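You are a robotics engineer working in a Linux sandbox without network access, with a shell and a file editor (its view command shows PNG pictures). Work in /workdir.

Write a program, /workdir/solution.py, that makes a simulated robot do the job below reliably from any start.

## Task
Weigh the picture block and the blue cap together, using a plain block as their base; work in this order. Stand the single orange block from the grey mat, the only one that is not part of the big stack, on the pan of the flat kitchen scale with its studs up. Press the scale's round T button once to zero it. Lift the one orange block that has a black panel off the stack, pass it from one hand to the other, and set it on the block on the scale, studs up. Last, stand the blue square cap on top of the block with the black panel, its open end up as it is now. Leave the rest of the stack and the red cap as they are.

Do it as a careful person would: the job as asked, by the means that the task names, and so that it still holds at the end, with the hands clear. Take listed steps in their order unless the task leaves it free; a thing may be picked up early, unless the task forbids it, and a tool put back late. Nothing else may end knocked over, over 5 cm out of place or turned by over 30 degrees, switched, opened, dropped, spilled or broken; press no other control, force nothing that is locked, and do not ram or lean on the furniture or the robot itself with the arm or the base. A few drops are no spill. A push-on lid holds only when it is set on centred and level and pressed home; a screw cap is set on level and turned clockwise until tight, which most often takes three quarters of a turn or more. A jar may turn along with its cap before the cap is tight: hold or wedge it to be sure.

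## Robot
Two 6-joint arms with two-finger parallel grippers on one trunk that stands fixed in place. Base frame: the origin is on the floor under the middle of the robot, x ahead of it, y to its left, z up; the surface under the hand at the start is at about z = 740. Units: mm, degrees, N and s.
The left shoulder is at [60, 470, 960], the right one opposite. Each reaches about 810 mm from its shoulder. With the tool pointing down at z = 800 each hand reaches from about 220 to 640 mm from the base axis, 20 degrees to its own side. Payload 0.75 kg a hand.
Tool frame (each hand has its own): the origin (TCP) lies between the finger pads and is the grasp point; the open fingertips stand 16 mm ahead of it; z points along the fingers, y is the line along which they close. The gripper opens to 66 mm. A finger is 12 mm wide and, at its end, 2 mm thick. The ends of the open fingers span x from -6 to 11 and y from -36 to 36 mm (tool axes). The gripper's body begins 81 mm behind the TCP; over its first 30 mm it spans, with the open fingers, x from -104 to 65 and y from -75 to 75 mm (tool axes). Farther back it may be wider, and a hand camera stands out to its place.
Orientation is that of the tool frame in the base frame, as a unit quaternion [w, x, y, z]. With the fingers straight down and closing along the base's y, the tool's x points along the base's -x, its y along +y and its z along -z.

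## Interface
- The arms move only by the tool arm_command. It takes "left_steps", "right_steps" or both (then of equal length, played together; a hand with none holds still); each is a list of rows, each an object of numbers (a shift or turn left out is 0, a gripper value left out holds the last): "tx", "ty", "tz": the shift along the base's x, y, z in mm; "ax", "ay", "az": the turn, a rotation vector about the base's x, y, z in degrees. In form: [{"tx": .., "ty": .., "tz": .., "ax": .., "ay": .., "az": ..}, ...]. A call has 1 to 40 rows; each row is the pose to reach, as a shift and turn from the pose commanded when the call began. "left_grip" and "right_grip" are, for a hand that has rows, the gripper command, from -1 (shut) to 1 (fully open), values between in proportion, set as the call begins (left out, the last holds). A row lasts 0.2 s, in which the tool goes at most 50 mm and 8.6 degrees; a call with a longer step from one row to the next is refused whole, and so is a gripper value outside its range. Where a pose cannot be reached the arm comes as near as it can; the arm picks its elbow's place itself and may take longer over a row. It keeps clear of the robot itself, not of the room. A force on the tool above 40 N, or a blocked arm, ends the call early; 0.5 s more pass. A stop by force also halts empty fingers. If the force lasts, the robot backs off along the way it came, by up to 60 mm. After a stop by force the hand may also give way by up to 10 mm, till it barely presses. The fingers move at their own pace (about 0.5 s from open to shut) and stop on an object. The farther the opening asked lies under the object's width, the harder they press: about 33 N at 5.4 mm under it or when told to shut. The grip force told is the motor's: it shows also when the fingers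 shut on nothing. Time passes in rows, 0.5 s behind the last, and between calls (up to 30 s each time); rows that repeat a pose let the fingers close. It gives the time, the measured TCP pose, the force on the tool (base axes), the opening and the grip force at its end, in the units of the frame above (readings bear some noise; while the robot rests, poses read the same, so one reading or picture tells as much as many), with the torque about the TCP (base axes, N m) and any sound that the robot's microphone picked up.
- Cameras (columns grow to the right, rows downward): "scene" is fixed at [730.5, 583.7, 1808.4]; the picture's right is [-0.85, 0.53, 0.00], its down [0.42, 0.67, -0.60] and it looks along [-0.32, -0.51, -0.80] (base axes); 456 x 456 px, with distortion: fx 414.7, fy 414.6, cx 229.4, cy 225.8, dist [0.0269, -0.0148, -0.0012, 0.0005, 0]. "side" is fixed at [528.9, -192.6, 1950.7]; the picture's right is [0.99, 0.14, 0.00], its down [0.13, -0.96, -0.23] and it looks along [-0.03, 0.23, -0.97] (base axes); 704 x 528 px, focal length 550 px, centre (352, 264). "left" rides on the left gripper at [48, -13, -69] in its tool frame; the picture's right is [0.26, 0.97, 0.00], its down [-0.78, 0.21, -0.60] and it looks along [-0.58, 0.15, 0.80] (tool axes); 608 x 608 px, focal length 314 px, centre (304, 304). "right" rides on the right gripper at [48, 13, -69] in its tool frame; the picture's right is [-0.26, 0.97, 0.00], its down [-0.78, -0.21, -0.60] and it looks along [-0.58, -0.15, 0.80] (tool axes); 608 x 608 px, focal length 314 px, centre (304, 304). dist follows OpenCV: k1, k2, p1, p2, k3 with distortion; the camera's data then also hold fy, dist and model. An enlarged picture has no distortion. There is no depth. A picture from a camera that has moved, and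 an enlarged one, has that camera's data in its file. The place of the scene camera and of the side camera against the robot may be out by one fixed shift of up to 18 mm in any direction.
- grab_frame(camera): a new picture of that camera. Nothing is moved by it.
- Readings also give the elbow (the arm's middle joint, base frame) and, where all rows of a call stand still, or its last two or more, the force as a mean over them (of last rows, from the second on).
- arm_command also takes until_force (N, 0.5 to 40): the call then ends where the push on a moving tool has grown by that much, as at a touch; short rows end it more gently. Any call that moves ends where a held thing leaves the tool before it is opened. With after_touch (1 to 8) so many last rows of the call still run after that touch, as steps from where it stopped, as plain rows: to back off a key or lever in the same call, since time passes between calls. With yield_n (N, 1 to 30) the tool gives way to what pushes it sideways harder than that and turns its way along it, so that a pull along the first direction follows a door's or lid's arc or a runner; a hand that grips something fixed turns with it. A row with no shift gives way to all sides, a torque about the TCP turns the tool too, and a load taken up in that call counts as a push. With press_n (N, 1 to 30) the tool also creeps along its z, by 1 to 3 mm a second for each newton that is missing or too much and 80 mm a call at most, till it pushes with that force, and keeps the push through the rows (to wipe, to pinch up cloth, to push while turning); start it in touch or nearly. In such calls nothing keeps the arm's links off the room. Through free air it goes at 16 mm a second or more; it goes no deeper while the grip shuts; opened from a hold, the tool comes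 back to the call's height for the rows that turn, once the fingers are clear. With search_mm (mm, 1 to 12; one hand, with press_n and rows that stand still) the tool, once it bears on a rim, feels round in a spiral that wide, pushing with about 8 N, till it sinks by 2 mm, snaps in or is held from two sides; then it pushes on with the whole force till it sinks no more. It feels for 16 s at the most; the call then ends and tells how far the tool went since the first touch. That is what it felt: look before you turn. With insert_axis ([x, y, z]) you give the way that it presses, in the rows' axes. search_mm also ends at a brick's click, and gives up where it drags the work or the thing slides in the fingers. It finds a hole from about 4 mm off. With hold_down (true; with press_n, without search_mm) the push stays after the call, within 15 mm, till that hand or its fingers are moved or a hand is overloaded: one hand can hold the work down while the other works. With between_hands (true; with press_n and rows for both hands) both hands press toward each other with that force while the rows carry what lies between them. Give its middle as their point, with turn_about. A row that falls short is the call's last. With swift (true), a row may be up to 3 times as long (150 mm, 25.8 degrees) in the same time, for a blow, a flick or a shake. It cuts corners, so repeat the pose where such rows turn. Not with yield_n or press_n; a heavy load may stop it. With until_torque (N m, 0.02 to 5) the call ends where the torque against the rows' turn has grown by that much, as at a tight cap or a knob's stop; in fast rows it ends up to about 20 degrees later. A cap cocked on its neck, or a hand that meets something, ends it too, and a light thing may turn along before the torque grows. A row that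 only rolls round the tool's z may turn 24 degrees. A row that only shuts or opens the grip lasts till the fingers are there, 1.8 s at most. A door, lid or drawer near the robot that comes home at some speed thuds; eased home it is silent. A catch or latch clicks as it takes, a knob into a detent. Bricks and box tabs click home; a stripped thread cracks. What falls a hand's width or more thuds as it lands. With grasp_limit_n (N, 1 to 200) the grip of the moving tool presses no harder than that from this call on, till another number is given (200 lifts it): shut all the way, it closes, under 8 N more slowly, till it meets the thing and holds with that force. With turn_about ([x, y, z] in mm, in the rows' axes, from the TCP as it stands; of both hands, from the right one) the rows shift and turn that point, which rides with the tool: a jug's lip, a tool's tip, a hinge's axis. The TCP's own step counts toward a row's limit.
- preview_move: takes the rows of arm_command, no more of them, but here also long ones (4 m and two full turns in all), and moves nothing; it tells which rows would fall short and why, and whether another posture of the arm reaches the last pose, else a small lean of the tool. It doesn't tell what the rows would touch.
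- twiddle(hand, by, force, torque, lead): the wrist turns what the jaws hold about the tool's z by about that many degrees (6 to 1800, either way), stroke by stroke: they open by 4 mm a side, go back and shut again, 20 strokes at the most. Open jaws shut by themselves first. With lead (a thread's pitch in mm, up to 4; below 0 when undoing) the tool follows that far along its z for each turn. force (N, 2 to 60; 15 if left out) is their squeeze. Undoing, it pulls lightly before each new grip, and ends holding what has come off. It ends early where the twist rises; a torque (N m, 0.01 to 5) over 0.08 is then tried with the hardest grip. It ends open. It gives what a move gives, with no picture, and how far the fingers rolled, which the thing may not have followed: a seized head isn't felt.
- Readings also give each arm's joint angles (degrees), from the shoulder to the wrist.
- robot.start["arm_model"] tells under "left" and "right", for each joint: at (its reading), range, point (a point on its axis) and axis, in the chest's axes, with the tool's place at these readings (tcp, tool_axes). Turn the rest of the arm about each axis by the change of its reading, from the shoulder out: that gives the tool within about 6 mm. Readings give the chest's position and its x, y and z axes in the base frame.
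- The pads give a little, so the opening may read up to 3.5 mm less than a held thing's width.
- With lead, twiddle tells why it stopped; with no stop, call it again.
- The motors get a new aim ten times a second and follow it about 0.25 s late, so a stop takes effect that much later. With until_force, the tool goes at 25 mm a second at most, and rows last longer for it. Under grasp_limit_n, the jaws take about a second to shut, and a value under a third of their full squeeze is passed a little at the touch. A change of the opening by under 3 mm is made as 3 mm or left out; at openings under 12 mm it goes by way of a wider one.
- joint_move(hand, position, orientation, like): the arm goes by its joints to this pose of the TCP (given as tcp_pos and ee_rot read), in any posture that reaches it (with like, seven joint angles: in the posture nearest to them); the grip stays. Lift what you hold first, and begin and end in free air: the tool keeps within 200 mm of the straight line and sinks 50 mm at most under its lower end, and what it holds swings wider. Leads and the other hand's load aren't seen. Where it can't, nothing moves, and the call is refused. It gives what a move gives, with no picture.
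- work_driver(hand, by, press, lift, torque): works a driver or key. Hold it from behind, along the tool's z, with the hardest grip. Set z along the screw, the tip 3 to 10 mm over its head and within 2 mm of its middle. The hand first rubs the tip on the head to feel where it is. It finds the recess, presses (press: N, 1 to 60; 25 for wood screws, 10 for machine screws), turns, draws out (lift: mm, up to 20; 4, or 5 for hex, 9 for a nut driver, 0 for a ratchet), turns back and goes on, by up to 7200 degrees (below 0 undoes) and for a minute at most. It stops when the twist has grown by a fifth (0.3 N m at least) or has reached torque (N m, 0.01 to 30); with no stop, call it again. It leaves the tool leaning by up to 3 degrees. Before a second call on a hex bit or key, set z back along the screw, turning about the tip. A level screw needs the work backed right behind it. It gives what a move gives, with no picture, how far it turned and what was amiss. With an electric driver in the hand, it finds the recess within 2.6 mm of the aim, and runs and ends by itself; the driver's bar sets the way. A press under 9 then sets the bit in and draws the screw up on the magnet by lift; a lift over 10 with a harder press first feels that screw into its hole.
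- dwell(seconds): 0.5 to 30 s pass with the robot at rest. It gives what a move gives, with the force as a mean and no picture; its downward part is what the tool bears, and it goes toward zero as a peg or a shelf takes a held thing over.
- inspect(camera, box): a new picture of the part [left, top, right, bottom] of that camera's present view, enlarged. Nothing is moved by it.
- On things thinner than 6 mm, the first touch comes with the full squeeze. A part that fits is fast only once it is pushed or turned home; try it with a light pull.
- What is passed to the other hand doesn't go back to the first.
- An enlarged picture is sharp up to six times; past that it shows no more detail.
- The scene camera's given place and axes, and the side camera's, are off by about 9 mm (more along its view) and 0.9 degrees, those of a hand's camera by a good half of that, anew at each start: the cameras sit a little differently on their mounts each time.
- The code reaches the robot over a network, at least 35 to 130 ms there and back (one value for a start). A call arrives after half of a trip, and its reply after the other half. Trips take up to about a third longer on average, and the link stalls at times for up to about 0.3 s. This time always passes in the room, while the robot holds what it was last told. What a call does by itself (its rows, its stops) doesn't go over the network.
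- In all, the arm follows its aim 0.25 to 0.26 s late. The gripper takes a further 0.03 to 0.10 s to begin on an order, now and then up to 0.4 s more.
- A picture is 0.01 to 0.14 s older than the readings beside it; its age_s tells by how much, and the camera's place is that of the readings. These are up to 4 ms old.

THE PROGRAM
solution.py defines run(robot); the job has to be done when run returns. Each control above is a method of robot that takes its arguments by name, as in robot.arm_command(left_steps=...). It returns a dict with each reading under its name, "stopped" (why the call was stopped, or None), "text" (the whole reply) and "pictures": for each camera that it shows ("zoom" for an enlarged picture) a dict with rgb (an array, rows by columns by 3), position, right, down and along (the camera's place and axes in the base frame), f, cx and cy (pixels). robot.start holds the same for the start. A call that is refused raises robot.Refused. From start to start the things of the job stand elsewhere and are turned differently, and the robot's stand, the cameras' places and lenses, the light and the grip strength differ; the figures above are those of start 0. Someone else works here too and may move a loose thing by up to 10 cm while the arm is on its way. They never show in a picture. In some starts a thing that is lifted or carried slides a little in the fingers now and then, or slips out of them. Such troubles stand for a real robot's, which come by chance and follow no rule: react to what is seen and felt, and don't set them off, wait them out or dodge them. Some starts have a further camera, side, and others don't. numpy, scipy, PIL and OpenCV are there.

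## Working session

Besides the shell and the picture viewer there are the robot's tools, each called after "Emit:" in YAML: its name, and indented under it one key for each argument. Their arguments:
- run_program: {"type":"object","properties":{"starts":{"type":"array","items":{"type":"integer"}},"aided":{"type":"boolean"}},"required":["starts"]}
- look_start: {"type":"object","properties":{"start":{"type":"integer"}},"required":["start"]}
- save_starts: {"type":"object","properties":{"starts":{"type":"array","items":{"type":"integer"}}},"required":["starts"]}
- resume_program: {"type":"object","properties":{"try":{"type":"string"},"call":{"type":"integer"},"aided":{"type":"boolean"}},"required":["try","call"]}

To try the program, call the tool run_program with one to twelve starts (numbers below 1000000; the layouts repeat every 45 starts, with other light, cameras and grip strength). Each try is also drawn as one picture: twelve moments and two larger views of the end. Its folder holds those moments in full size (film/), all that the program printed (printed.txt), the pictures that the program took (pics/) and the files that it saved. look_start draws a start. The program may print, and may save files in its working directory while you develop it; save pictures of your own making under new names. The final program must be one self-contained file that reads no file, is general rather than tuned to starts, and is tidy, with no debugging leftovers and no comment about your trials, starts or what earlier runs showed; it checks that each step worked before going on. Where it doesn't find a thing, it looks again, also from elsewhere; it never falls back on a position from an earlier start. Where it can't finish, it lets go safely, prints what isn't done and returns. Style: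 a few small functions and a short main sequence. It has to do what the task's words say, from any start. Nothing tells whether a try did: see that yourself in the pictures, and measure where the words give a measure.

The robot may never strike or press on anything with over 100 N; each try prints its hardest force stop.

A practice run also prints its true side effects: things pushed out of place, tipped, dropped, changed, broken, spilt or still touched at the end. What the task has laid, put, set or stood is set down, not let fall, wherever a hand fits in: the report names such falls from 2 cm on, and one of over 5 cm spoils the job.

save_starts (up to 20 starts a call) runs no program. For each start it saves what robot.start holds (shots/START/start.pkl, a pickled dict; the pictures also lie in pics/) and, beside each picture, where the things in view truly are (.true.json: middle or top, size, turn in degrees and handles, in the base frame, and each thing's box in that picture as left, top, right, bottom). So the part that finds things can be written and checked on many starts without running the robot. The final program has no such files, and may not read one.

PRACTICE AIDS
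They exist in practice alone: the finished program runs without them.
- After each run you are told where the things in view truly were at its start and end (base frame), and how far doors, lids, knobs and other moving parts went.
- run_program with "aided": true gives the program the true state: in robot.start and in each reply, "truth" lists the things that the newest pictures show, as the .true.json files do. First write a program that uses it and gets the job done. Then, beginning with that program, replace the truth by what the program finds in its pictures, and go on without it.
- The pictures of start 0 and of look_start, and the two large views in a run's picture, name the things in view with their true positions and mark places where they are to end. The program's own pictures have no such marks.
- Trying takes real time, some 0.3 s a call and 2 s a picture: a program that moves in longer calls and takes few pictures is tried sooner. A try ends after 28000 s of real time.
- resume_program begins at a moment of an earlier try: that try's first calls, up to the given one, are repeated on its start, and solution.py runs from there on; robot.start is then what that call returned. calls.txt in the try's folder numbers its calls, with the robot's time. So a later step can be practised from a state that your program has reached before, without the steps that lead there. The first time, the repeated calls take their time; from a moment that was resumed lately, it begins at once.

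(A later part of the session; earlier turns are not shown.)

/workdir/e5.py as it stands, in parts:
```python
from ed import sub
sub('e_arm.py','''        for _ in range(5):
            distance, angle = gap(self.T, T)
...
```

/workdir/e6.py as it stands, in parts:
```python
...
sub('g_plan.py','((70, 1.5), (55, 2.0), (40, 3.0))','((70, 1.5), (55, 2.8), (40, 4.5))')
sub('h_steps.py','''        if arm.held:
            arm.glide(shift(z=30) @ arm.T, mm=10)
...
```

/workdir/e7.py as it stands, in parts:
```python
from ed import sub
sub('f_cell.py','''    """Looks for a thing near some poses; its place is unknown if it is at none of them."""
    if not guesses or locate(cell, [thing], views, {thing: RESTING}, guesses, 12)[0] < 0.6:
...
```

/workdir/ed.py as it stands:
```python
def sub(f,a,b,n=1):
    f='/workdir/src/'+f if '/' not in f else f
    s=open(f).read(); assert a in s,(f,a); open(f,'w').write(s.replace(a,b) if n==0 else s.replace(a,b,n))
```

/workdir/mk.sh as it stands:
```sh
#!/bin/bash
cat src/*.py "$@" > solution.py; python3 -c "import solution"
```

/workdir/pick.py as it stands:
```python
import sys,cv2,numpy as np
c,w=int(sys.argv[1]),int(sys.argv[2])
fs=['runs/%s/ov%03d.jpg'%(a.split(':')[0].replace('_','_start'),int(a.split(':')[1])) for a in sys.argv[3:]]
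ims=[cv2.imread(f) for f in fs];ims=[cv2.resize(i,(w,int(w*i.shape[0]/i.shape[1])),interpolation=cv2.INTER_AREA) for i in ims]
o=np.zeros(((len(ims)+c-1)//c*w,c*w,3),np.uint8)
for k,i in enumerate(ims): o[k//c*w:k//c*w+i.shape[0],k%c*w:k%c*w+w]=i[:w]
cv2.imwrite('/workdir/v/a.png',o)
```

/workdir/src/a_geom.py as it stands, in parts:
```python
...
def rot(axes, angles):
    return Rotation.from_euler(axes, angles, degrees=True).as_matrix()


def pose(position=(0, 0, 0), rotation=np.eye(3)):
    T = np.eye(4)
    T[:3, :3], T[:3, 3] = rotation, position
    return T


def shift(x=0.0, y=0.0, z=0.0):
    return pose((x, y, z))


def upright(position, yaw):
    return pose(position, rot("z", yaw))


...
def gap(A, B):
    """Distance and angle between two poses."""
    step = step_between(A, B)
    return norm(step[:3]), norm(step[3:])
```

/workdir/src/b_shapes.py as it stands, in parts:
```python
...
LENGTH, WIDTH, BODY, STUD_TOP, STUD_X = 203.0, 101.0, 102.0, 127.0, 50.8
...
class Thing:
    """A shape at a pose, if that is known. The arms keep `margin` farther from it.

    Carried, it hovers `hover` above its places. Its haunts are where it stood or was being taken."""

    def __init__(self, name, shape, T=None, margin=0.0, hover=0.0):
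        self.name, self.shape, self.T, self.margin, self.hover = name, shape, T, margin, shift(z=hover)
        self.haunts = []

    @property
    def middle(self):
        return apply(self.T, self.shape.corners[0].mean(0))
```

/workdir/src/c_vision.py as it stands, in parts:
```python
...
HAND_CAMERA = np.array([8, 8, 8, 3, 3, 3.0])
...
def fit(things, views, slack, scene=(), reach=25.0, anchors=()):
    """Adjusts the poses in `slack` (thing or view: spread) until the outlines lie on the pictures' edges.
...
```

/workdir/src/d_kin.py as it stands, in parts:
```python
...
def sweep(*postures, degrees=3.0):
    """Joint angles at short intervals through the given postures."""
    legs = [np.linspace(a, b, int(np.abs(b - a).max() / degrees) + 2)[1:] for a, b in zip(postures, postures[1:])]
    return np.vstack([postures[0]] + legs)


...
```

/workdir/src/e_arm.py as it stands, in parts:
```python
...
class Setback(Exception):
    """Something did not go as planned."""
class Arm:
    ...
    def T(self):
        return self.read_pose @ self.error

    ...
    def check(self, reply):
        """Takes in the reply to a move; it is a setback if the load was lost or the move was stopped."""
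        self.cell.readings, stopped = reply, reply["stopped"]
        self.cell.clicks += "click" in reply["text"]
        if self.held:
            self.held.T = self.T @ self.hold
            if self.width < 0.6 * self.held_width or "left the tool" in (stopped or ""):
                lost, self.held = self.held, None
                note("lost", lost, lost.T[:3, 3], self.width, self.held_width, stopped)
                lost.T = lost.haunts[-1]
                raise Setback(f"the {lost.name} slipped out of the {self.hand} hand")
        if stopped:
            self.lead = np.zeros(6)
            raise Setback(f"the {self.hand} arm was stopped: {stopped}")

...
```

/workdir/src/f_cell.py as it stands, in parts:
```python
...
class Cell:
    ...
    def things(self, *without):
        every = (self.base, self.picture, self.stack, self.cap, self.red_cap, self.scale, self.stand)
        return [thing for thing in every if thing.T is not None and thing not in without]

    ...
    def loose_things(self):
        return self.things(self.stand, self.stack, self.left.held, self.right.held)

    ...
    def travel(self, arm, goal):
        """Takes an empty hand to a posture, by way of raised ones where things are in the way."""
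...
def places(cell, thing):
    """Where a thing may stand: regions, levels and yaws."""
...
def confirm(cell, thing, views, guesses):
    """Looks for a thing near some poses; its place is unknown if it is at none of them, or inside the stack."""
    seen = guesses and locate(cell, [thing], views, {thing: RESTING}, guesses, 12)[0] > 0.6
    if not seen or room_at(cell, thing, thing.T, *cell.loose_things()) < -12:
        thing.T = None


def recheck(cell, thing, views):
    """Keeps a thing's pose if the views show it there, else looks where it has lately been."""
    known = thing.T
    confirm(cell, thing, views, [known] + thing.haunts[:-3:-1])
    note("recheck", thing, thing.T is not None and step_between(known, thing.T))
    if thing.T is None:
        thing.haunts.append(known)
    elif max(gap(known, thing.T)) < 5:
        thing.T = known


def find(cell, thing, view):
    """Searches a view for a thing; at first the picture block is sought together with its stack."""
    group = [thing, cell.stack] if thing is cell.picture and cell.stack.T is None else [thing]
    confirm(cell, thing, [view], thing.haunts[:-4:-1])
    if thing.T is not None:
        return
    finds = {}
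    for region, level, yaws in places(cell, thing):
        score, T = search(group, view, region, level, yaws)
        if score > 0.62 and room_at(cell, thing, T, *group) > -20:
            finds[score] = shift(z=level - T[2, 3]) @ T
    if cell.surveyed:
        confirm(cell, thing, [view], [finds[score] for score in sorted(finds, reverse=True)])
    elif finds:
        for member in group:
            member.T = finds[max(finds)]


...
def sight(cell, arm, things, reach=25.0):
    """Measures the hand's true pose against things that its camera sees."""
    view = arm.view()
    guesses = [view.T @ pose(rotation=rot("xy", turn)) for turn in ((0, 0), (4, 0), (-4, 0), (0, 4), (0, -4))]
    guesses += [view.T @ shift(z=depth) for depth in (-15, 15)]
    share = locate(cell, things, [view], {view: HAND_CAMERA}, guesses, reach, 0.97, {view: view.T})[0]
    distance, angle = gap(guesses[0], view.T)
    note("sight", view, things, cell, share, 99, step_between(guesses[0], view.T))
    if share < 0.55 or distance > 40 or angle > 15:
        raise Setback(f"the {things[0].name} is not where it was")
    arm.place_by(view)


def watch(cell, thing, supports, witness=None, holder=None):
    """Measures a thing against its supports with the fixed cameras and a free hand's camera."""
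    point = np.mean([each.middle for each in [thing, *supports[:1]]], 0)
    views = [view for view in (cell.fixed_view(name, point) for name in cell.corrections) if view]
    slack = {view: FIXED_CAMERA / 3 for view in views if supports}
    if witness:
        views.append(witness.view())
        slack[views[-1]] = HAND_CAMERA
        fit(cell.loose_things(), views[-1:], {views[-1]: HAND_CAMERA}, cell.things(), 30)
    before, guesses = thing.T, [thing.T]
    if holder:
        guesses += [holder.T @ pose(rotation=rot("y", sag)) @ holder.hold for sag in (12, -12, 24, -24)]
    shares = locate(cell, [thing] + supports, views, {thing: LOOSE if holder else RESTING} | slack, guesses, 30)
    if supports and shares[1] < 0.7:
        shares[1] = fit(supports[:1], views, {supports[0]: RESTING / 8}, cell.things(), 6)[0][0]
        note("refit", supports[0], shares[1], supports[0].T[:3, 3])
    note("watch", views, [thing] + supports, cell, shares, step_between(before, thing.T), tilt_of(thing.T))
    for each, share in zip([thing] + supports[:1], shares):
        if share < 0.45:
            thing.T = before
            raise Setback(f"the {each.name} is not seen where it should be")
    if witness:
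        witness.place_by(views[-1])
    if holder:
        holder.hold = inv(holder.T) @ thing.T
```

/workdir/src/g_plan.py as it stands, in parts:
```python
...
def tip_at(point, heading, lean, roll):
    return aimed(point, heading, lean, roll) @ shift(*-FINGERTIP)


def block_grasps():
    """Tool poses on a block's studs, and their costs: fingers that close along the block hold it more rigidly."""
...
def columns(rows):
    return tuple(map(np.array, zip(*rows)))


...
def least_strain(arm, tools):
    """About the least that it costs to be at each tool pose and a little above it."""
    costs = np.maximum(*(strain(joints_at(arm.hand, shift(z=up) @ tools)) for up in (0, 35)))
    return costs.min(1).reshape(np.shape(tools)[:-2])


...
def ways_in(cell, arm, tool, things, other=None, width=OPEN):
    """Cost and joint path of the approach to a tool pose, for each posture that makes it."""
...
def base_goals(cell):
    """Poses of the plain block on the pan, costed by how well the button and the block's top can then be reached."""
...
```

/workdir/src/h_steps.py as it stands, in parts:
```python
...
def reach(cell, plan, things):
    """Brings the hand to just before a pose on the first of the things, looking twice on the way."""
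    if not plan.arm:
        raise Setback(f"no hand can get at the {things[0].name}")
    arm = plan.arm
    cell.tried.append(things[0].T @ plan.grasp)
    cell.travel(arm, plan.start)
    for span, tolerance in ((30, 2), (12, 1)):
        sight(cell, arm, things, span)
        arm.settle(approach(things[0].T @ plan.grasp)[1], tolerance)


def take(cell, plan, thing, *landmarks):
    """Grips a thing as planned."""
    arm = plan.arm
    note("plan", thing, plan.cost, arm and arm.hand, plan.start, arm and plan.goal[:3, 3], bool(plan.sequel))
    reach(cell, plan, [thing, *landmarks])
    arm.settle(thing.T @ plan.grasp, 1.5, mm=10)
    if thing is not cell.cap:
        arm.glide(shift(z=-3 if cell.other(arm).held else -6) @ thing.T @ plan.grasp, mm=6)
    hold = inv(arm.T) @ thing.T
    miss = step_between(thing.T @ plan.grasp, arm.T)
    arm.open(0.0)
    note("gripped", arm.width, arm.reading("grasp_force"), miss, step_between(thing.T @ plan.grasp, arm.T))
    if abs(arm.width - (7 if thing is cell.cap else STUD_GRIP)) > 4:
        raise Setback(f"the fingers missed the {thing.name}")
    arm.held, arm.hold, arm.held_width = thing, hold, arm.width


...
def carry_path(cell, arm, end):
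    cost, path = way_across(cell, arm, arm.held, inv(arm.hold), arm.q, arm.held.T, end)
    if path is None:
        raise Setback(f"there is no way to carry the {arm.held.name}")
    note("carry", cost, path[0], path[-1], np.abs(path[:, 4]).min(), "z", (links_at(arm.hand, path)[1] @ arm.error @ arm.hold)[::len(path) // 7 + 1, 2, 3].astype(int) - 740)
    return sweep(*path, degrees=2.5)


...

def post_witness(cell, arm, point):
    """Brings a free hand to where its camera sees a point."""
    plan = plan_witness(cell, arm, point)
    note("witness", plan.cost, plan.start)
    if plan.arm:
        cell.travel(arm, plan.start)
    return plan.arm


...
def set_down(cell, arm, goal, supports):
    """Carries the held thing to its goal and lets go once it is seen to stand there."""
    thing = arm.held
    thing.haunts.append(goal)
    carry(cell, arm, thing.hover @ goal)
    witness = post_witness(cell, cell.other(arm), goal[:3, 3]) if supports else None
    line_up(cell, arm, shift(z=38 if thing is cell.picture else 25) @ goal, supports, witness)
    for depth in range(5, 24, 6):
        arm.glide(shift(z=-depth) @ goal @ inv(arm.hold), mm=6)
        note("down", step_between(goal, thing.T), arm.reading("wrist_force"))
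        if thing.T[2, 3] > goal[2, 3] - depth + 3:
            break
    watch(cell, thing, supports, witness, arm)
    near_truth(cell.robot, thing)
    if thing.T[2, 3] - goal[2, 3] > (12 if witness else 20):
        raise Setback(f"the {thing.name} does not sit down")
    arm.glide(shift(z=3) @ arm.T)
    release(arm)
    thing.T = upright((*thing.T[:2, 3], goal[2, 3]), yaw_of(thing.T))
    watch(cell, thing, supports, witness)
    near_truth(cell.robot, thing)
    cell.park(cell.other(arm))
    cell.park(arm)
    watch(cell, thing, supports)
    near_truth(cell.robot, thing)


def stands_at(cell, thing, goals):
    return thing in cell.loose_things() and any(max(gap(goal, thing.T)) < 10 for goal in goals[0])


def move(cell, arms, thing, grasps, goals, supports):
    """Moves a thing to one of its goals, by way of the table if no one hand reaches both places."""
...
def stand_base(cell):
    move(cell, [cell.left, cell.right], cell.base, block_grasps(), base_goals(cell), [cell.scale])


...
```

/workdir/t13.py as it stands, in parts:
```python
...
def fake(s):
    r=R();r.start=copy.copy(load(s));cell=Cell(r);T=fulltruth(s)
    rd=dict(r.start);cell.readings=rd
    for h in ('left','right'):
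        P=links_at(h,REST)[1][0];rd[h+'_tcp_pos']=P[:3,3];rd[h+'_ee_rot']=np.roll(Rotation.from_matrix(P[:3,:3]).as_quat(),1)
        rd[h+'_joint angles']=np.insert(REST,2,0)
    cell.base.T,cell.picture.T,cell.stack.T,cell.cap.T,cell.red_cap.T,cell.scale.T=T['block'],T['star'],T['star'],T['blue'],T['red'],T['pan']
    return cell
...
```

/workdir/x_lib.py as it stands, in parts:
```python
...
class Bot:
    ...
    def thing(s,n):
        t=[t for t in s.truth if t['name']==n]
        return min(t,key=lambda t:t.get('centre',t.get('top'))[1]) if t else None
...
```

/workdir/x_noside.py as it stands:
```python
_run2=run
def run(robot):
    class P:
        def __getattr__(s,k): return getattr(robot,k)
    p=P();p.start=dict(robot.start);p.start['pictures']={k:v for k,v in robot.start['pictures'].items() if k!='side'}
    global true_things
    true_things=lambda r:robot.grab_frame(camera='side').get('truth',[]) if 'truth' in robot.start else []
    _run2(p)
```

```bash
cd /workdir; grep -v "^ \|^$\|Traceback\|^During\|travel" runs/052_start100/log.txt | cut -c1-220 | sed -n '/STEP passing/,$p' | grep -v "plain block (\|plain block \[\|cap (\| cap \[\|scale (\|scale \[" | head -32;  echo; grep -v "^ \|^$\|Traceback\|^During\|travel\|locate\|recheck" runs/052_start103/log.txt | cut -c1-200 | sed -n '1,/STEP passing/p' | head -70
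```

```text
146.8 STEP passing the picture block on to the plain block
146.8 plan picture block 9.09 left [-19.1   1.7  95.4  25.8  31.5 148.2] [540. -30. 805.] False
173.5 locate picture block (0.64 0.65 0.64 0.63 0.64 0.64 0.64 0.64 0.64 0.64 0.64 0.64 0.64 0.64)
173.5 sight #22 picture block 0.64 99 [ 7.3 -9.8 -9.3  4.7  0.9  0.4]
180.1 locate picture block (0.62 0.70 0.64 0.64 0.00 0.64 0.63 0.63 0.63 0.63 0.62 0.62 0.62 0.63)
180.1 sight #23 picture block 0.62 99 [ 4.  -8.5  1.7  0.5  1.4 -0.9]
190.5 gripped 0.00 23.30 [ 0.1 -1.3 -3.8 -0.2 -0.2 -0.2] [ 0.  -0.3 -5.9  0.1 -0.1 -0.3]
190.5 SETBACK the fingers missed the picture block ((block (360.00 147.00 821.00) -150.00 0) (star block (694.00 -27.00 790.00) 107.00 90) (cap marker (337.00 -74.00 787.00) 160.00 0) (block (697.00 436.00 962.00) -93.00
199.4 locate picture block (0.78)
199.4 recheck picture block [ 0.  0. -0.  0. -0.  0.]
199.4 STEP passing the picture block on to the plain block
199.4 plan picture block 9.99 left [-20.9  -1.2 113.8  95.5  16.9  78. ] [ 470. -190.  805.] False
227.1 locate picture block (0.61 0.61 0.46 0.62 0.61 0.61 0.61 0.62 0.61 0.62 0.62 0.62 0.62 0.62)
227.1 sight #24 picture block 0.61 99 [13.6 -9.   9.7  3.5 -0.5  0.4]
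233.2 locate picture block (0.00 0.00 0.50 0.53 0.00 0.61 0.00 0.62 0.60 0.61 0.62 0.62 0.63 0.56)
233.2 sight #25 picture block 0.62 99 [ -5.5 -12.    5.4   1.6  -1.6  -0.3]
241.8 BLOCKED left 7.46 [-1.  -0.9 -7.7 -0.7  1.2 -0. ] (2.20 2.80 15.90)
245.5 gripped 0.00 26.20 [ 1.   0.1  6.7  1.9 -1.8 -0.5] [ 0.2 -1.3  3.9  0.4 -1.   0.1]
245.5 SETBACK the fingers missed the picture block ((block (360.00 147.00 821.00) -150.00 0) (star block (694.00 -27.00 790.00) 107.00 90) (cap marker (337.00 -74.00 787.00) 160.00 0) (block (702.00 409.00 977.00) -94.00
254.4 locate picture block (0.78)
254.4 recheck picture block [ 0.3 -1.8  0.   0.  -0.   0.8]
254.4 STEP passing the picture block on to the plain block
254.4 plan picture block 11.09 left [-19.1   1.7  95.4  25.8  31.5 148.2] [540. -30. 805.] False
288.6 locate picture block (0.63 0.63 0.63 0.63 0.63 0.63 0.64 0.62 0.62 0.64 0.62 0.62 0.62 0.64)
288.6 sight #26 picture block 0.63 99 [ 9.2 -9.2 -6.7  5.4  1.2 -0.3]
294.6 locate picture block (0.64 0.70 0.64 0.64 0.00 0.63 0.63 0.64 0.64 0.64 0.63 0.64 0.64 0.63)
294.6 sight #27 picture block 0.64 99 [-2.8 -5.1 -6.7 -1.3  0.  -0.6]
301.9 gripped 0.00 26.40 [ 0.4  0.3 -4.2 -0.2  0.1 -0.2] [ 0.3  0.2 -4.9 -0.3 -0.  -0.2]
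301.9 SETBACK the fingers missed the picture block ((block (360.00 147.00 821.00) -150.00 0) (star block (694.00 -27.00 790.00) 107.00 90) (cap marker (337.00 -74.00 787.00) 160.00 0) (block (697.00 437.00 962.00) -93.00
<run_path>.Setback: the fingers missed the picture block
<run_path>.Enough
301.9 cpu 147.45

102.3 refit scale 0.54 [383.7 180.5 740.6]
102.3 watch #8 plain block (0.85 0.54) [ 4.8 -5.5 -0.2 -2.7  0.1 -0.5] 2.32
102.3 truth plain block (412.00 176.00 870.00) 180.00 tilt 1 | est [415.3 175.9 876.1] 89.83 2.32
107.5 refit scale 0.53 [383.7 180.5 740.6]
107.5 watch #10 plain block (0.87 0.53) [ 7.6 -9.1  7.9 -5.2 -0.7  3.7] 4.95
107.5 truth plain block (408.00 181.00 842.00) 180.00 tilt 2 | est [419.3 177.2 854.2] 93.42 4.95
112.7 refit scale 0.57 [383.9 180.5 740.6]
112.7 watch #12 plain block (0.91 0.57) [-8.5 -3.2  3.5 -2.8  1.3 -1.8] 2.41
112.7 truth plain block (400.00 184.00 837.00) 177.00 tilt 7 | est [405.6 179.  853.5] 88.63 2.41
117.6 refit scale 0.55 [383.9 179.9 740.6]
117.6 watch #14 plain block (0.97 0.55) [ 0.4  1.1 -9.  -1.   0.1 -0.5] 0.92
117.6 truth plain block (406.00 184.00 830.00) 178.00 tilt 5 | est [413.3 182.4 840. ] 89.24 0.92
124.3 down [ 7.5  6.6 23.7  2.5  0.1 -0.4] (-9.30 -13.70 18.70)
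124.3 refit scale 0.55 [383.8 180.3 740.7]
124.3 watch #16 plain block (0.96 0.55) [-1.3  4.  -2.8 -1.2  0.4  0. ] 1.43
124.3 truth plain block (412.00 186.00 836.00) 179.00 tilt 9 | est [418.3 189.3 843. ] 89.59 1.43
124.3 SETBACK the plain block does not sit down ((block (413.00 186.00 836.00) 179.00 9) (star block (744.00 233.00 962.00) -93.00 0) (cap marker (388.00 -22.00 787.00) -20.00 0) (cap marker (390.00 3
130.7 STEP standing the plain block on the scale
130.7 carry 0.83 [ 48.1  55.2  69.5 -62.7 -44.   53.2] [ 58.8  44.5  84.5 -15.3 -33.3  17.1] 33.30 z [33 53 73 73 73]
130.7 watch #17 plain block (0.99) [-2.  -2.5  1.5  0.7  0.2 -0. ] 1.40
130.7 truth plain block (407.00 179.00 829.00) 179.00 tilt 5 | est [411.6 180.3 838.5] 89.54 1.40
130.7 carry 0.83 [ 48.1  55.2  69.5 -62.7 -44.   53.2] [ 58.7  45.   83.2 -16.1 -31.8  17.7] 31.84 z [35 54 73 73 73]
141.9 witness 2.46 [ 16.2  40.   89.6 -57.9 102.7 -42.4]
145.4 watch #19 plain block (0.95 0.71) [ 1.7  7.6 -2.7  6.8 -3.8 -0.8] 6.63
145.4 truth plain block (393.00 192.00 863.00) 159.00 tilt 7 | est [396.4 194.1 862.8] 69.76 6.63
148.0 watch #21 plain block (0.98 0.90) [ 1.1 -0.9 -0.9 -0.4  0.2  0. ] 0.40
148.0 truth plain block (399.00 191.00 847.00) 160.00 tilt 0 | est [402.5 192.7 846.1] 70.16 0.40
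150.3 down [-1.2  2.7  0.3  0.5 -0.4  0.4] (-4.40 -10.20 5.90)
150.3 watch #23 plain block (0.98 0.90) [-0.4 -0.3  0.2  0.3  0.2  0. ] 0.86
150.3 truth plain block (397.00 194.00 823.00) 160.00 tilt 1 | est [399.8 194.8 822.8] 70.52 0.86
155.6 watch #25 plain block (0.98 0.85) [-0.2 -1.8 -0.5 -0.   0.  -0.2] 0.01
155.6 truth plain block (397.00 193.00 821.00) 160.00 tilt 0 | est [399.  193.6 821.7] 70.19 0.01
165.2 watch #26 plain block (0.95 0.88) [ 2.4  1.3 -0.3 -0.   0.   0. ] 0.02
165.2 truth plain block (397.00 193.00 821.00) 160.00 tilt 0 | est [401.5 194.9 821.4] 70.24 0.02
165.2 STEP zeroing the scale
165.2 plan 6.39 [-66.1  11.4 106.7  16.5  56.9  15.4]
172.9 sight #27 scale 0.99 99 [ 6.5  0.2 -4.4 -0.4 -2.7 -2.5]
176.6 sight #28 scale 0.99 99 [-1.  -1.7  0.7 -0.1  0.1 -0.7]
183.0 press [-0.4 -0.4  5.9 -0.1 -0.  -0.1] (0.50 -3.70 6.20) False
183.9 press [-0.   0.2  2.4 -0.   0.1 -0.1] (0.20 -1.40 6.00) False
184.7 press [ 0.4  0.4 -1.1 -0.1 -0.  -0.1] (2.30 -4.30 4.80) False
185.5 press [ 0.1  0.9 -3.9 -0.1 -0.   0. ] (-0.30 -1.10 6.80) False
186.4 press [ 0.5  0.4 -4.2 -0.2 -0.1  0.2] (-1.10 -1.70 10.00) False
187.2 press [ 1.4 -0.7 -4.4 -0.5 -0.4  0.2] (-3.50 2.30 14.30) True
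190.5 sight #29 scale 1.00 99 [ 1.4  2.6 -2.6 -0.1 -0.4  0.5]
194.9 STEP passing the picture block on to the plain block
```

```bash
cd /workdir && python3 pick.py 3 520 052_100:22 052_100:23 052_103:8 052_103:10 052_103:28 052_103:29; grep -v "^ \|^$\|Traceback\|^During\|travel" runs/052_start100/log.txt | cut -c1-200 | grep -B12 -A8 " lost " | head -40
```

```text
123.2 locate picture block (1.00)
123.2 sight #19 picture block 1.00 99 [ 10.  -15.   -3.3   1.4  -0.2  -4.5]
127.2 locate picture block (0.95 0.95 0.95 0.95 0.00 0.95 0.95)
127.2 sight #20 picture block 0.95 99 [-1.8 -3.3 -1.4 -0.1  0.3 -0.1]
134.5 gripped 52.90 32.70 [ 1.3  0.6 -2.8 -0.2 -0.3  0.2] [ 1.3  0.1 -2.9 -0.3 -0.6  0.2]
137.7 carry 4.55 [-17.1  11.1  96.7 -97.7 -17.6 -90.1] [-49.7  49.7  64.2 -98.5  20.  -75.3] 0.25 z [230 228 200 168 135 100  65]
137.7 locate picture block (0.97)
137.7 watch #21 picture block (0.97) [ 6.3 -0.   9.3 -0.1 -2.   0.5] 2.37
137.7 truth picture block (700.00 331.00 1042.00) -92.00 tilt 2 | est [ 702.6  333.2 1043.7] -2.21 2.37
137.7 carry 4.57 [-17.1  11.1  96.7 -97.7 -17.6 -90.1] [-49.5  49.9  63.9 -92.   20.1 -81. ] 0.04 z [240 228 206 177 144 106  64]
140.8 lost picture block [698.1 233.1 964.8] 0.00 52.90 stopped in row 9 (left hand): the held thing left the tool; the commanded pose is now the measured one
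140.8 SETBACK the picture block slipped out of the left hand ((block (360.00 147.00 821.00) -150.00 0) (star block (694.00 -27.00 790.00) 107.00 90) (cap marker (337.00 -74.00 787.00) 160.00 0) (block
146.8 locate plain block (0.88)
146.8 recheck plain block [-0.3  0.3 -0.1 -0.  -0.   0. ]
146.8 locate picture block (0.59 0.59 0.78)
146.8 recheck picture block [16.4 -0.2 -0.   0.   0.  -0.2]
146.8 locate blue cap (0.90)
146.8 recheck blue cap [ 2.1  1.8 -0.1 -0.   0.  -1.7]
146.8 locate red cap (0.81)
```

View /workdir/v/a.png

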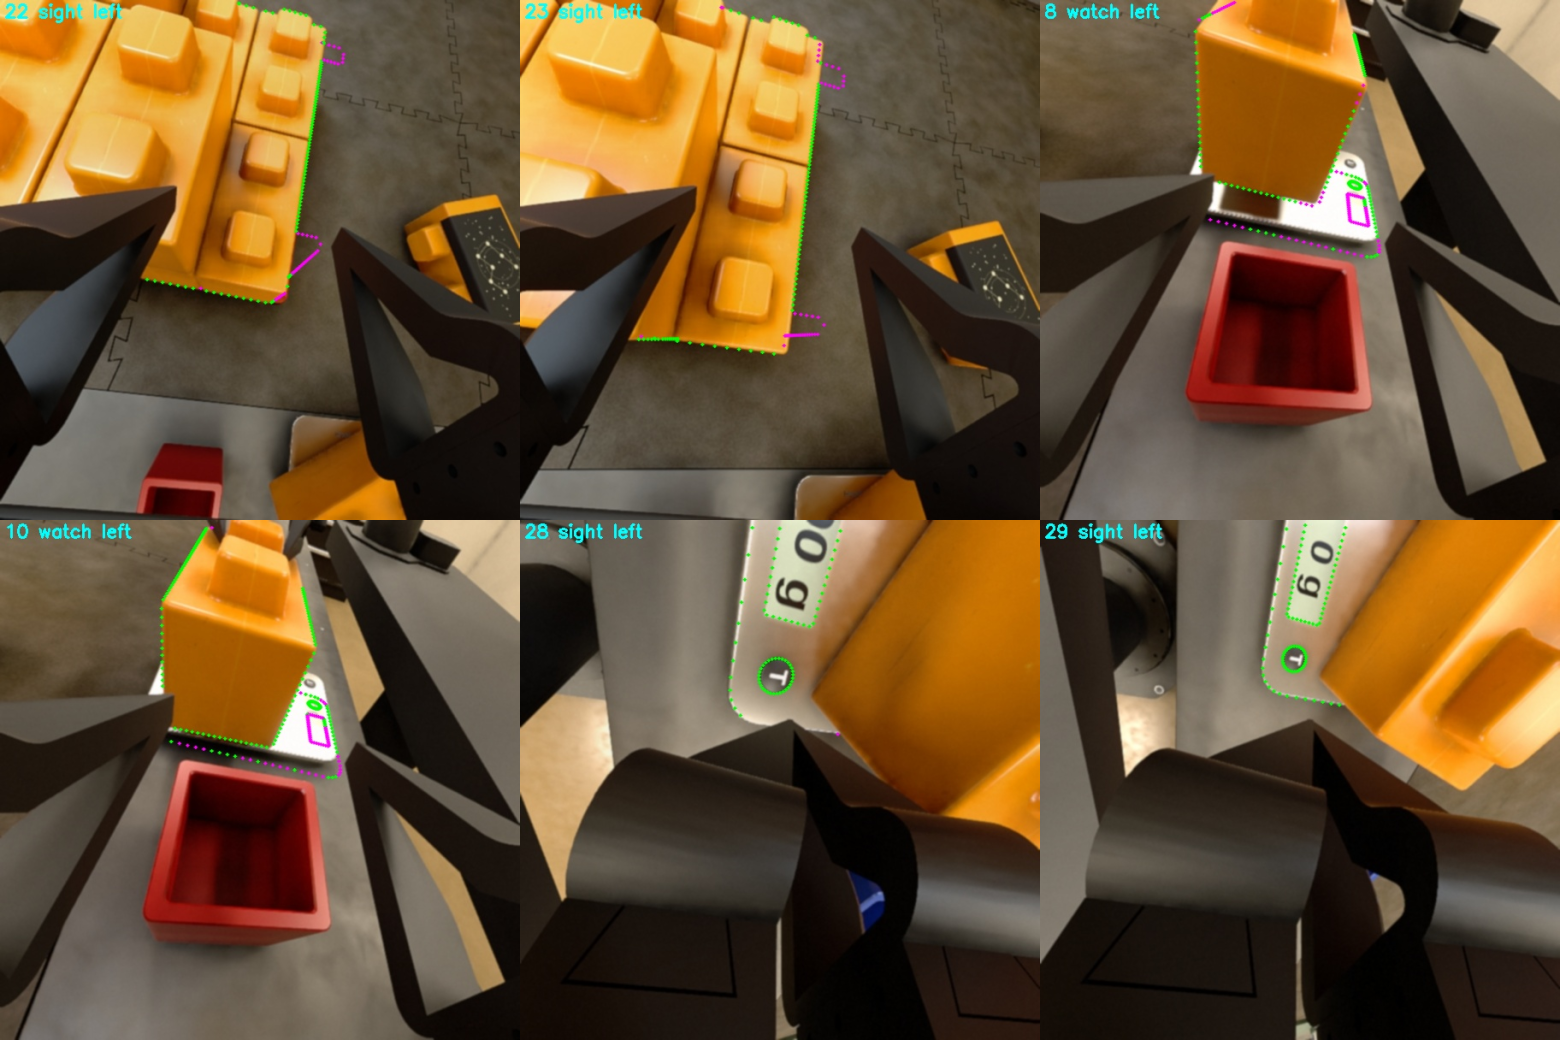

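```bash
cd /workdir && cat > t24.py <<'EOF'
from t13 import *
import dev
cases=[(12,706,-33,89),(28,756,51,117),(12,710,43,72),(17,674,44,85),(18,728,136,91),(12,707,-136,71),(10,694,-27,107),(29,656,-282,165)]
def grasps2():
    g=[]
    for end,roll,heading,lean,skew in product((-1,1),(0,180),(-90,90),(30,45,60,70),(0,-12,12,-22,22)):
        tool=tip_at((0,0,0),heading,lean,roll)
        tool=shift(end*STUD_X,0,BODY+10)@pose(rotation=rot('y',skew))@tool
        g.append((tool,1+abs(skew)/10))
    return columns(g)
for s,x,y,yaw in cases:
    c=fake(s);g,k=base_goals(c);c.base.T=g[k.argmin()];o=''
    for d in (0,180):
        c.picture.T=upright((x,y,740),yaw+90+d)@pose((0,63.5,50.5),rot('x',90))
        for G in (block_grasps(),grasps2()):
            best=[]
            for arm in (c.left,c.right):
                e=G[1]+least_strain(arm,c.picture.T@G[0])
                w=[e[i]+a for i in np.argsort(e)[:8] if e[i]<60 for a,p in ways_in(c,arm,c.picture.T@G[0][i],c.things(c.picture))]
                best.append(round(min(w,default=99)))
            o+=' %s'%best
        o+=' studs %s |'%np.round(c.picture.T[:2,2],1)
    print(x,y,yaw,o)
EOF
python3 t24.py
```

```text
706 -33 89  [99, 99] [99, 99] studs [0. 1.] | [99, 99] [99, 13] studs [-0. -1.] |
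756 51 117  [99, 99] [14, 99] studs [-0.5  0.9] | [99, 99] [99, 99] studs [ 0.5 -0.9] |
710 43 72  [99, 99] [99, 99] studs [0.3 1. ] | [99, 99] [99, 99] studs [-0.3 -1. ] |
674 44 85  [99, 99] [99, 99] studs [0.1 1. ] | [99, 99] [99, 12] studs [-0.1 -1. ] |
728 136 91  [99, 99] [99, 99] studs [-0.  1.] | [99, 99] [99, 99] studs [ 0. -1.] |
707 -136 71  [99, 99] [99, 99] studs [0.3 0.9] | [99, 3] [99, 3] studs [-0.3 -0.9] |
694 -27 107  [99, 99] [10, 99] studs [-0.3  1. ] | [99, 99] [99, 99] studs [ 0.3 -1. ] |
656 -282 165  [99, 1] [99, 2] studs [-1.   0.3] | [99, 99] [99, 99] studs [ 1.  -0.3] |
```

```bash
cd /workdir && cat > e8.py <<'EOF'
from ed import sub
sub('b_shapes.py','''    Carried, it hovers `hover` above its places. Its haunts are where it stood or was being taken."""
''','''    Carried, it hovers `hover` above its places. Its haunts are where it stood or was being taken.
    After a slip or a miss it is in doubt: it is then sought everywhere and has to be seen more clearly."""
''')
sub('b_shapes.py','self.haunts = []','self.haunts, self.doubt = [], 0.0')
sub('e_arm.py','lost.T = lost.haunts[-1]','lost.T, lost.doubt = lost.haunts[-1], 0.1')
sub('f_cell.py','guesses, 12)[0] > 0.6','guesses, 12, 0.85)[0] > 0.6 + thing.doubt')
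sub('f_cell.py','''    confirm(cell, thing, views, [known] + thing.haunts[:-3:-1])
''','''    confirm(cell, thing, views, [] if thing.doubt else [known] + thing.haunts[:-3:-1])
''')
sub('f_cell.py','''    confirm(cell, thing, [view], thing.haunts[:-4:-1])
    if thing.T is not None:
        return
''','')
sub('f_cell.py','''[finds[score] for score in sorted(finds, reverse=True)])''','''[finds[score] for score in sorted(finds, reverse=True)] + thing.haunts[:-4:-1])''')
sub('f_cell.py','if share < 0.55 or distance','if share < 0.55 + things[0].doubt or distance')
sub('f_cell.py','''        fit(cell.loose_things(), views[-1:], {views[-1]: HAND_CAMERA}, cell.things(), 30)
''','')
sub('h_steps.py','''        raise Setback(f"the fingers missed the {thing.name}")
    arm.held, arm.hold, arm.held_width = thing, hold, arm.width
''','''        thing.doubt = 0.2
        raise Setback(f"the fingers missed the {thing.name}")
    arm.held, arm.hold, arm.held_width, thing.doubt = thing, hold, arm.width, 0.0
''')
sub('h_steps.py','''def post_witness(cell, arm, point):
    """Brings a free hand to where its camera sees a point."""
''','''def post_witness(cell, arm, point, landmarks):
    """Brings a free hand to where its camera sees a point."""
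''')
sub('h_steps.py','''        cell.travel(arm, plan.start)
    return plan.arm
''','''        cell.travel(arm, plan.start)
        with suppress(Setback):
            sight(cell, arm, landmarks, 30)
    return plan.arm
''')
sub('h_steps.py','goal[:3, 3]) if supports else None','goal[:3, 3], supports) if supports else None')
sub('h_steps.py','''    move(cell, [cell.left, cell.right], cell.base, block_grasps(), base_goals(cell), [cell.scale])
''','''    supports = [thing for thing in (cell.scale, cell.red_cap) if thing.T is not None]
    move(cell, [cell.left, cell.right], cell.base, block_grasps(), base_goals(cell), supports)
''')
sub('h_steps.py','return sweep(*path, degrees=2.5)','return sweep(*path, degrees=(3, 3, 4, 7, 4, 7))')
sub('d_kin.py','int(np.abs(b - a).max() / degrees) + 2)[1:]','int((np.abs(b - a) / degrees).max()) + 2)[1:]')
EOF
python3 e8.py; grep -n "def find" -A16 src/f_cell.py; grep -n "def survey" -A26 src/f_cell.py
```

```text
163:def find(cell, thing, view):
164-    """Searches a view for a thing; at first the picture block is sought together with its stack."""
165-    group = [thing, cell.stack] if thing is cell.picture and cell.stack.T is None else [thing]
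166-    finds = {}
167-    for region, level, yaws in places(cell, thing):
168-        score, T = search(group, view, region, level, yaws)
169-        if score > 0.62 and room_at(cell, thing, T, *group) > -20:
170-            finds[score] = shift(z=level - T[2, 3]) @ T
171-    if cell.surveyed:
172-        confirm(cell, thing, [view], [finds[score] for score in sorted(finds, reverse=True)] + thing.haunts[:-4:-1])
173-    elif finds:
174-        for member in group:
175-            member.T = finds[max(finds)]
176-
177-
178:def find_missing(cell, view):
179-    for thing in cell.missing():
180-        find(cell, thing, view)
181-
182-
183-def look_out(cell, arm, T):
184-    """Searches from a lookout of a hand; returns the view, and its pose as it was given."""
185-    cell.travel(arm, trace(arm.hand, [T], REST)[0])
186-    view = arm.view()
187-    given = view.T
188-    register(view, cell.loose_things())
189-    fit(cell.loose_things(), [view], {view: HAND_CAMERA}, cell.things(), 12)
190-    find_missing(cell, view)
191-    cell.park(arm)
192-    return view, given
193-
194-
213:def survey(cell):
214-    """Checks the known things and finds the others, with the fixed cameras and from as many lookouts as it takes."""
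215-    views = [cell.fixed_view(name) for name in sorted(cell.corrections, reverse=True)]
216-    given = {view: view.T for view in views}
217-    for thing in cell.loose_things():
218-        recheck(cell, thing, views)
219-    sought = cell.missing()
220-    for view in views:
221-        if not cell.surveyed:
222-            register(view, cell.loose_things())
223-        find_missing(cell, view)
224-    for number, (hand, T) in enumerate(LOOKOUTS):
225-        arm = getattr(cell, hand)
226-        if (cell.missing() or number < 2 and not cell.surveyed) and not arm.held:
227-            given.update([look_out(cell, arm, T)])
228-    found = [thing for thing in sought if thing.T is not None]
229-    if found:
230-        fit_map(cell, found, given)
231-    needed = [thing.name for thing in cell.missing() if thing is not cell.red_cap]
232-    if needed:
233-        for thing in cell.things(cell.stand) if not cell.surveyed else ():
234-            thing.T = None
235-        raise Setback("not found standing: " + ", ".join(needed))
236-    cell.surveyed = True
237-
238-
239-def sight(cell, arm, things, reach=25.0):
```

```bash
cd /workdir && cat > e9.py <<'EOF'
from ed import sub
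sub('f_cell.py','''        raise Setback(f"the {things[0].name} is not where it was")
''','''        things[0].doubt = min(2 * things[0].doubt, 0.2)
        raise Setback(f"the {things[0].name} is not where it was")
''')
sub('f_cell.py','''    if cell.surveyed:
        confirm(cell, thing, [view], [finds[score] for score in sorted(finds, reverse=True)] + thing.haunts[:-4:-1])
''','''    if cell.surveyed:
        confirm(cell, thing, [view], [finds[score] for score in sorted(finds)[::-1]] + thing.haunts[:-4:-1])
''')
sub('h_steps.py','''    return thing in cell.loose_things() and any(max(gap(goal, thing.T)) < 10 for goal in goals[0])
''','''    """Whether a thing was set down at one of its goals; having fallen there does not count."""
    return thing in cell.loose_things() and not thing.doubt and any(max(gap(T, thing.T)) < 10 for T in goals[0])
''')
EOF
python3 e9.py; ./mk.sh x_dev.py x_noside.py
```

```text
(no output)
```

Emit:
run_program:
  starts: [100,103,97,70,49,25,91,93]
  aided: true

```text
start 100: the program ran to its end; ended at 261 s after 230 calls; force stops 0; side effects: none; picture: runs/053_start100/film.png
truly, at the start (base frame, mm): block middle [502.0, -263.0, 803.0], turned 166.0 degrees; scale pan top [348.0, 147.0, 758.0], turned -90.0 degrees; scale tare button middle [244.0, 92.0, 759.0], slid to -0.0 (shut 0.0, open 2.0); star block middle [694.0, 333.0, 962.0], turned -93.0 degrees; cap marker middle [337.0, -74.0, 787.0], turned 160.0 degrees
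truly, at the end (base frame, mm): block middle [355.0, 145.0, 821.0], turned -150.0 degrees; scale tare button middle [244.0, 92.0, 759.0], slid to -0.0 (shut 0.0, open 2.0); star block middle [357.0, 145.0, 923.0], turned -149.0 degrees; cap marker middle [357.0, 143.0, 1034.0], turned 167.0 degrees
truly, parts that move: scale tare button slides from 0 (shut) to 2 (open) mm: -0 at the start, -0 to 2 on the way, -0 at the end

start 103: the program ran to its end; ended at 361 s after 288 calls; force stops 0; side effects: none; picture: runs/053_start103/film.png
truly, at the start (base frame, mm): block middle [624.0, -221.0, 803.0], turned 109.0 degrees; scale pan top [398.0, 178.0, 758.0], turned -90.0 degrees; scale tare button middle [294.0, 123.0, 759.0], slid to -0.0 (shut 0.0, open 2.0); star block middle [744.0, 233.0, 962.0], turned -93.0 degrees; cap marker middle [388.0, -22.0, 787.0], turned -20.0 degrees
truly, at the end (base frame, mm): block middle [406.0, 177.0, 821.0], turned 179.0 degrees; scale tare button middle [294.0, 123.0, 759.0], slid to -0.0 (shut 0.0, open 2.0); star block middle [404.0, 176.0, 923.0], turned -180.0 degrees; cap marker middle [405.0, 175.0, 1034.0], turned -74.0 degrees
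truly, parts that move: scale tare button slides from 0 (shut) to 2 (open) mm: -0 at the start, -0 to 2 on the way, -0 at the end

start 97: the program ran to its end; ended at 315 s after 264 calls; force stops 0; side effects: none; picture: runs/053_start97/film.png
truly, at the start (base frame, mm): block middle [585.0, -233.0, 803.0], turned 63.0 degrees; scale pan top [398.0, 194.0, 758.0], turned -90.0 degrees; scale tare button middle [294.0, 139.0, 759.0], slid to -0.0 (shut 0.0, open 2.0); star block middle [744.0, 283.0, 962.0], turned -93.0 degrees; cap marker middle [274.0, 20.0, 787.0], turned -160.0 degrees
truly, at the end (base frame, mm): block middle [407.0, 194.0, 821.0], turned 170.0 degrees; scale tare button middle [294.0, 139.0, 759.0], slid to -0.0 (shut 0.0, open 2.0); star block middle [404.0, 194.0, 923.0], turned 170.0 degrees; cap marker middle [402.0, 196.0, 1034.0], turned 155.0 degrees
truly, parts that move: scale tare button slides from 0 (shut) to 2 (open) mm: -0 at the start, -0 to 2 on the way, -0 at the end
Setback: the plain block slipped out of the right hand

start 70: the program ran to its end; ended at 386 s after 347 calls; force stops 0; side effects: none; picture: runs/053_start70/film.png
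truly, at the start (base frame, mm): block middle [619.0, -177.0, 803.0], turned -137.0 degrees; scale pan top [398.0, 267.0, 758.0], turned -90.0 degrees; scale tare button middle [294.0, 212.0, 759.0], slid to -0.0 (shut 0.0, open 2.0); star block middle [744.0, 383.0, 962.0], turned -93.0 degrees; cap marker middle [257.0, 87.0, 787.0], turned -178.0 degrees
truly, at the end (base frame, mm): block middle [418.0, 255.0, 821.0], turned 161.0 degrees; scale tare button middle [294.0, 212.0, 759.0], slid to -0.0 (shut 0.0, open 2.0); star block middle [418.0, 256.0, 923.0], turned 161.0 degrees; cap marker middle [415.0, 256.0, 1034.0], turned 175.0 degrees
truly, parts that move: scale tare button slides from 0 (shut) to 2 (open) mm: -0 at the start, -0 to 2 on the way, -0 at the end
Setback: the picture block does not sit down

start 49: the program ran to its end; ended at 373 s after 287 calls; force stops 0; side effects: none; picture: runs/053_start49/film.png
truly, at the start (base frame, mm): block middle [561.0, -322.0, 803.0], turned -10.0 degrees; scale pan top [348.0, -105.0, 758.0], turned -90.0 degrees; scale tare button middle [244.0, -160.0, 759.0], slid to -0.0 (shut 0.0, open 2.0); star block middle [694.0, 183.0, 962.0], turned -93.0 degrees; cap marker middle [382.0, -435.0, 787.0], turned 63.0 degrees
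truly, at the end (base frame, mm): block middle [359.0, -108.0, 821.0], turned 20.0 degrees; scale pan top [348.0, -105.0, 758.0], turned -90.0 degrees; scale tare button middle [244.0, -160.0, 759.0], slid to -0.0 (shut 0.0, open 2.0); star block middle [359.0, -109.0, 923.0], turned -160.0 degrees; cap marker middle [357.0, -108.0, 1034.0], turned 81.0 degrees
truly, parts that move: scale tare button slides from 0 (shut) to 2 (open) mm: -0 at the start, -0 to 2 on the way, -0 at the end
Setback: the plain block slipped out of the right hand
Setback: the plain block slipped out of the right hand

start 25: the program ran to its end; ended at 456 s after 457 calls; force stops 0; side effects: none; picture: runs/053_start25/film.png
truly, at the start (base frame, mm): block middle [619.0, -177.0, 803.0], turned -137.0 degrees; scale pan top [398.0, 267.0, 758.0], turned -90.0 degrees; scale tare button middle [294.0, 212.0, 759.0], slid to -0.0 (shut 0.0, open 2.0); star block middle [744.0, 383.0, 962.0], turned -93.0 degrees; cap marker middle [257.0, 87.0, 787.0], turned -178.0 degrees
truly, at the end (base frame, mm): block middle [418.0, 242.0, 821.0], turned -19.0 degrees; scale tare button middle [294.0, 213.0, 759.0], slid to -0.0 (shut 0.0, open 2.0); star block middle [418.0, 243.0, 923.0], turned 161.0 degrees; cap marker middle [415.0, 245.0, 1034.0], turned 177.0 degrees
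truly, parts that move: scale tare button slides from 0 (shut) to 2 (open) mm: -0 at the start, -0 to 1.1 on the way, -0 at the end
Setback: the T button did not click
Setback: the picture block does not sit down

start 91: the program ran to its end; ended at 262 s after 235 calls; force stops 0; side effects: none; picture: runs/053_start91/film.png
truly, at the start (base frame, mm): block middle [665.0, -259.0, 803.0], turned -128.0 degrees; scale pan top [348.0, 201.0, 758.0], turned -90.0 degrees; scale tare button middle [244.0, 146.0, 759.0], slid to -0.0 (shut 0.0, open 2.0); star block middle [694.0, 283.0, 962.0], turned -93.0 degrees; cap marker middle [350.0, 42.0, 787.0], turned -107.0 degrees
truly, at the end (base frame, mm): block middle [355.0, 202.0, 821.0], turned -140.0 degrees; scale tare button middle [244.0, 146.0, 759.0], slid to -0.0 (shut 0.0, open 2.0); star block middle [355.0, 199.0, 923.0], turned -140.0 degrees; cap marker middle [355.0, 201.0, 1034.0], turned -109.0 degrees
truly, parts that move: scale tare button slides from 0 (shut) to 2 (open) mm: -0 at the start, -0 to 2 on the way, -0 at the end

start 93: the program ran to its end; ended at 352 s after 298 calls; force stops 0; side effects: none; picture: runs/053_start93/film.png
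truly, at the start (base frame, mm): block middle [567.0, -220.0, 803.0], turned -62.0 degrees; scale pan top [348.0, -55.0, 758.0], turned -90.0 degrees; scale tare button middle [244.0, -110.0, 759.0], slid to -0.0 (shut 0.0, open 2.0); star block middle [694.0, 233.0, 962.0], turned -93.0 degrees; cap marker middle [256.0, -275.0, 787.0], turned -75.0 degrees
truly, at the end (base frame, mm): block middle [360.0, -54.0, 821.0], turned 19.0 degrees; scale pan top [348.0, -55.0, 758.0], turned -90.0 degrees; star block middle [362.0, -53.0, 923.0], turned -162.0 degrees; cap marker middle [364.0, -56.0, 1034.0], turned -88.0 degrees
truly, parts that move: scale tare button slides from 0 (shut) to 2 (open) mm: -0 at the start, -0 to 2 on the way, -0 at the end
Setback: the plain block slipped out of the right hand
Setback: the blue cap is not where it was
```

```bash
cd /workdir && ls && wc -l src/*.py && ls runs | tail -12
```

```text
dev.py
e1.py
e2.py
e3.py
e4.py
e5.py
e6.py
e7.py
e8.py
e9.py
ed.py
last.sh
log.txt
mc0.pkl
mc1.pkl
mk.sh
mont.py
o1.txt
o2.txt
ov.sh
pick.py
pics
rc.py
rect.py
runs
shots
solution.py
src
src_bak1
src_bak2
st.py
start0
t1.py
t10.py
t11.py
t12.py
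t13.py
t14.py
t15.py
t16.py
t17.py
t18.py
t19.py
t2.py
t20.py
t21.py
t22.py
t23.py
t24.py
t3.py
t4.py
t5.py
t6.py
t7.py
t7b.py
t8.py
t9.py
t9b.py
tab.py
tab2.py
u.py
v
x1.py
x10.py
x2.py
x3.py
x4.py
x5.py
x6.py
x7.py
x8.py
x9.py
x_d1.py
x_dev.py
x_drop.py
x_e1.py
x_lib.py
x_none.py
x_noside.py
   70 src/a_geom.py
  136 src/b_shapes.py
  242 src/c_vision.py
  108 src/d_kin.py
  168 src/e_arm.py
  276 src/f_cell.py
  296 src/g_plan.py
  299 src/h_steps.py
 1595 total
052_start110
052_start114
052_start118
052_start97
053_start100
053_start103
053_start25
053_start49
053_start70
053_start91
053_start93
053_start97
```

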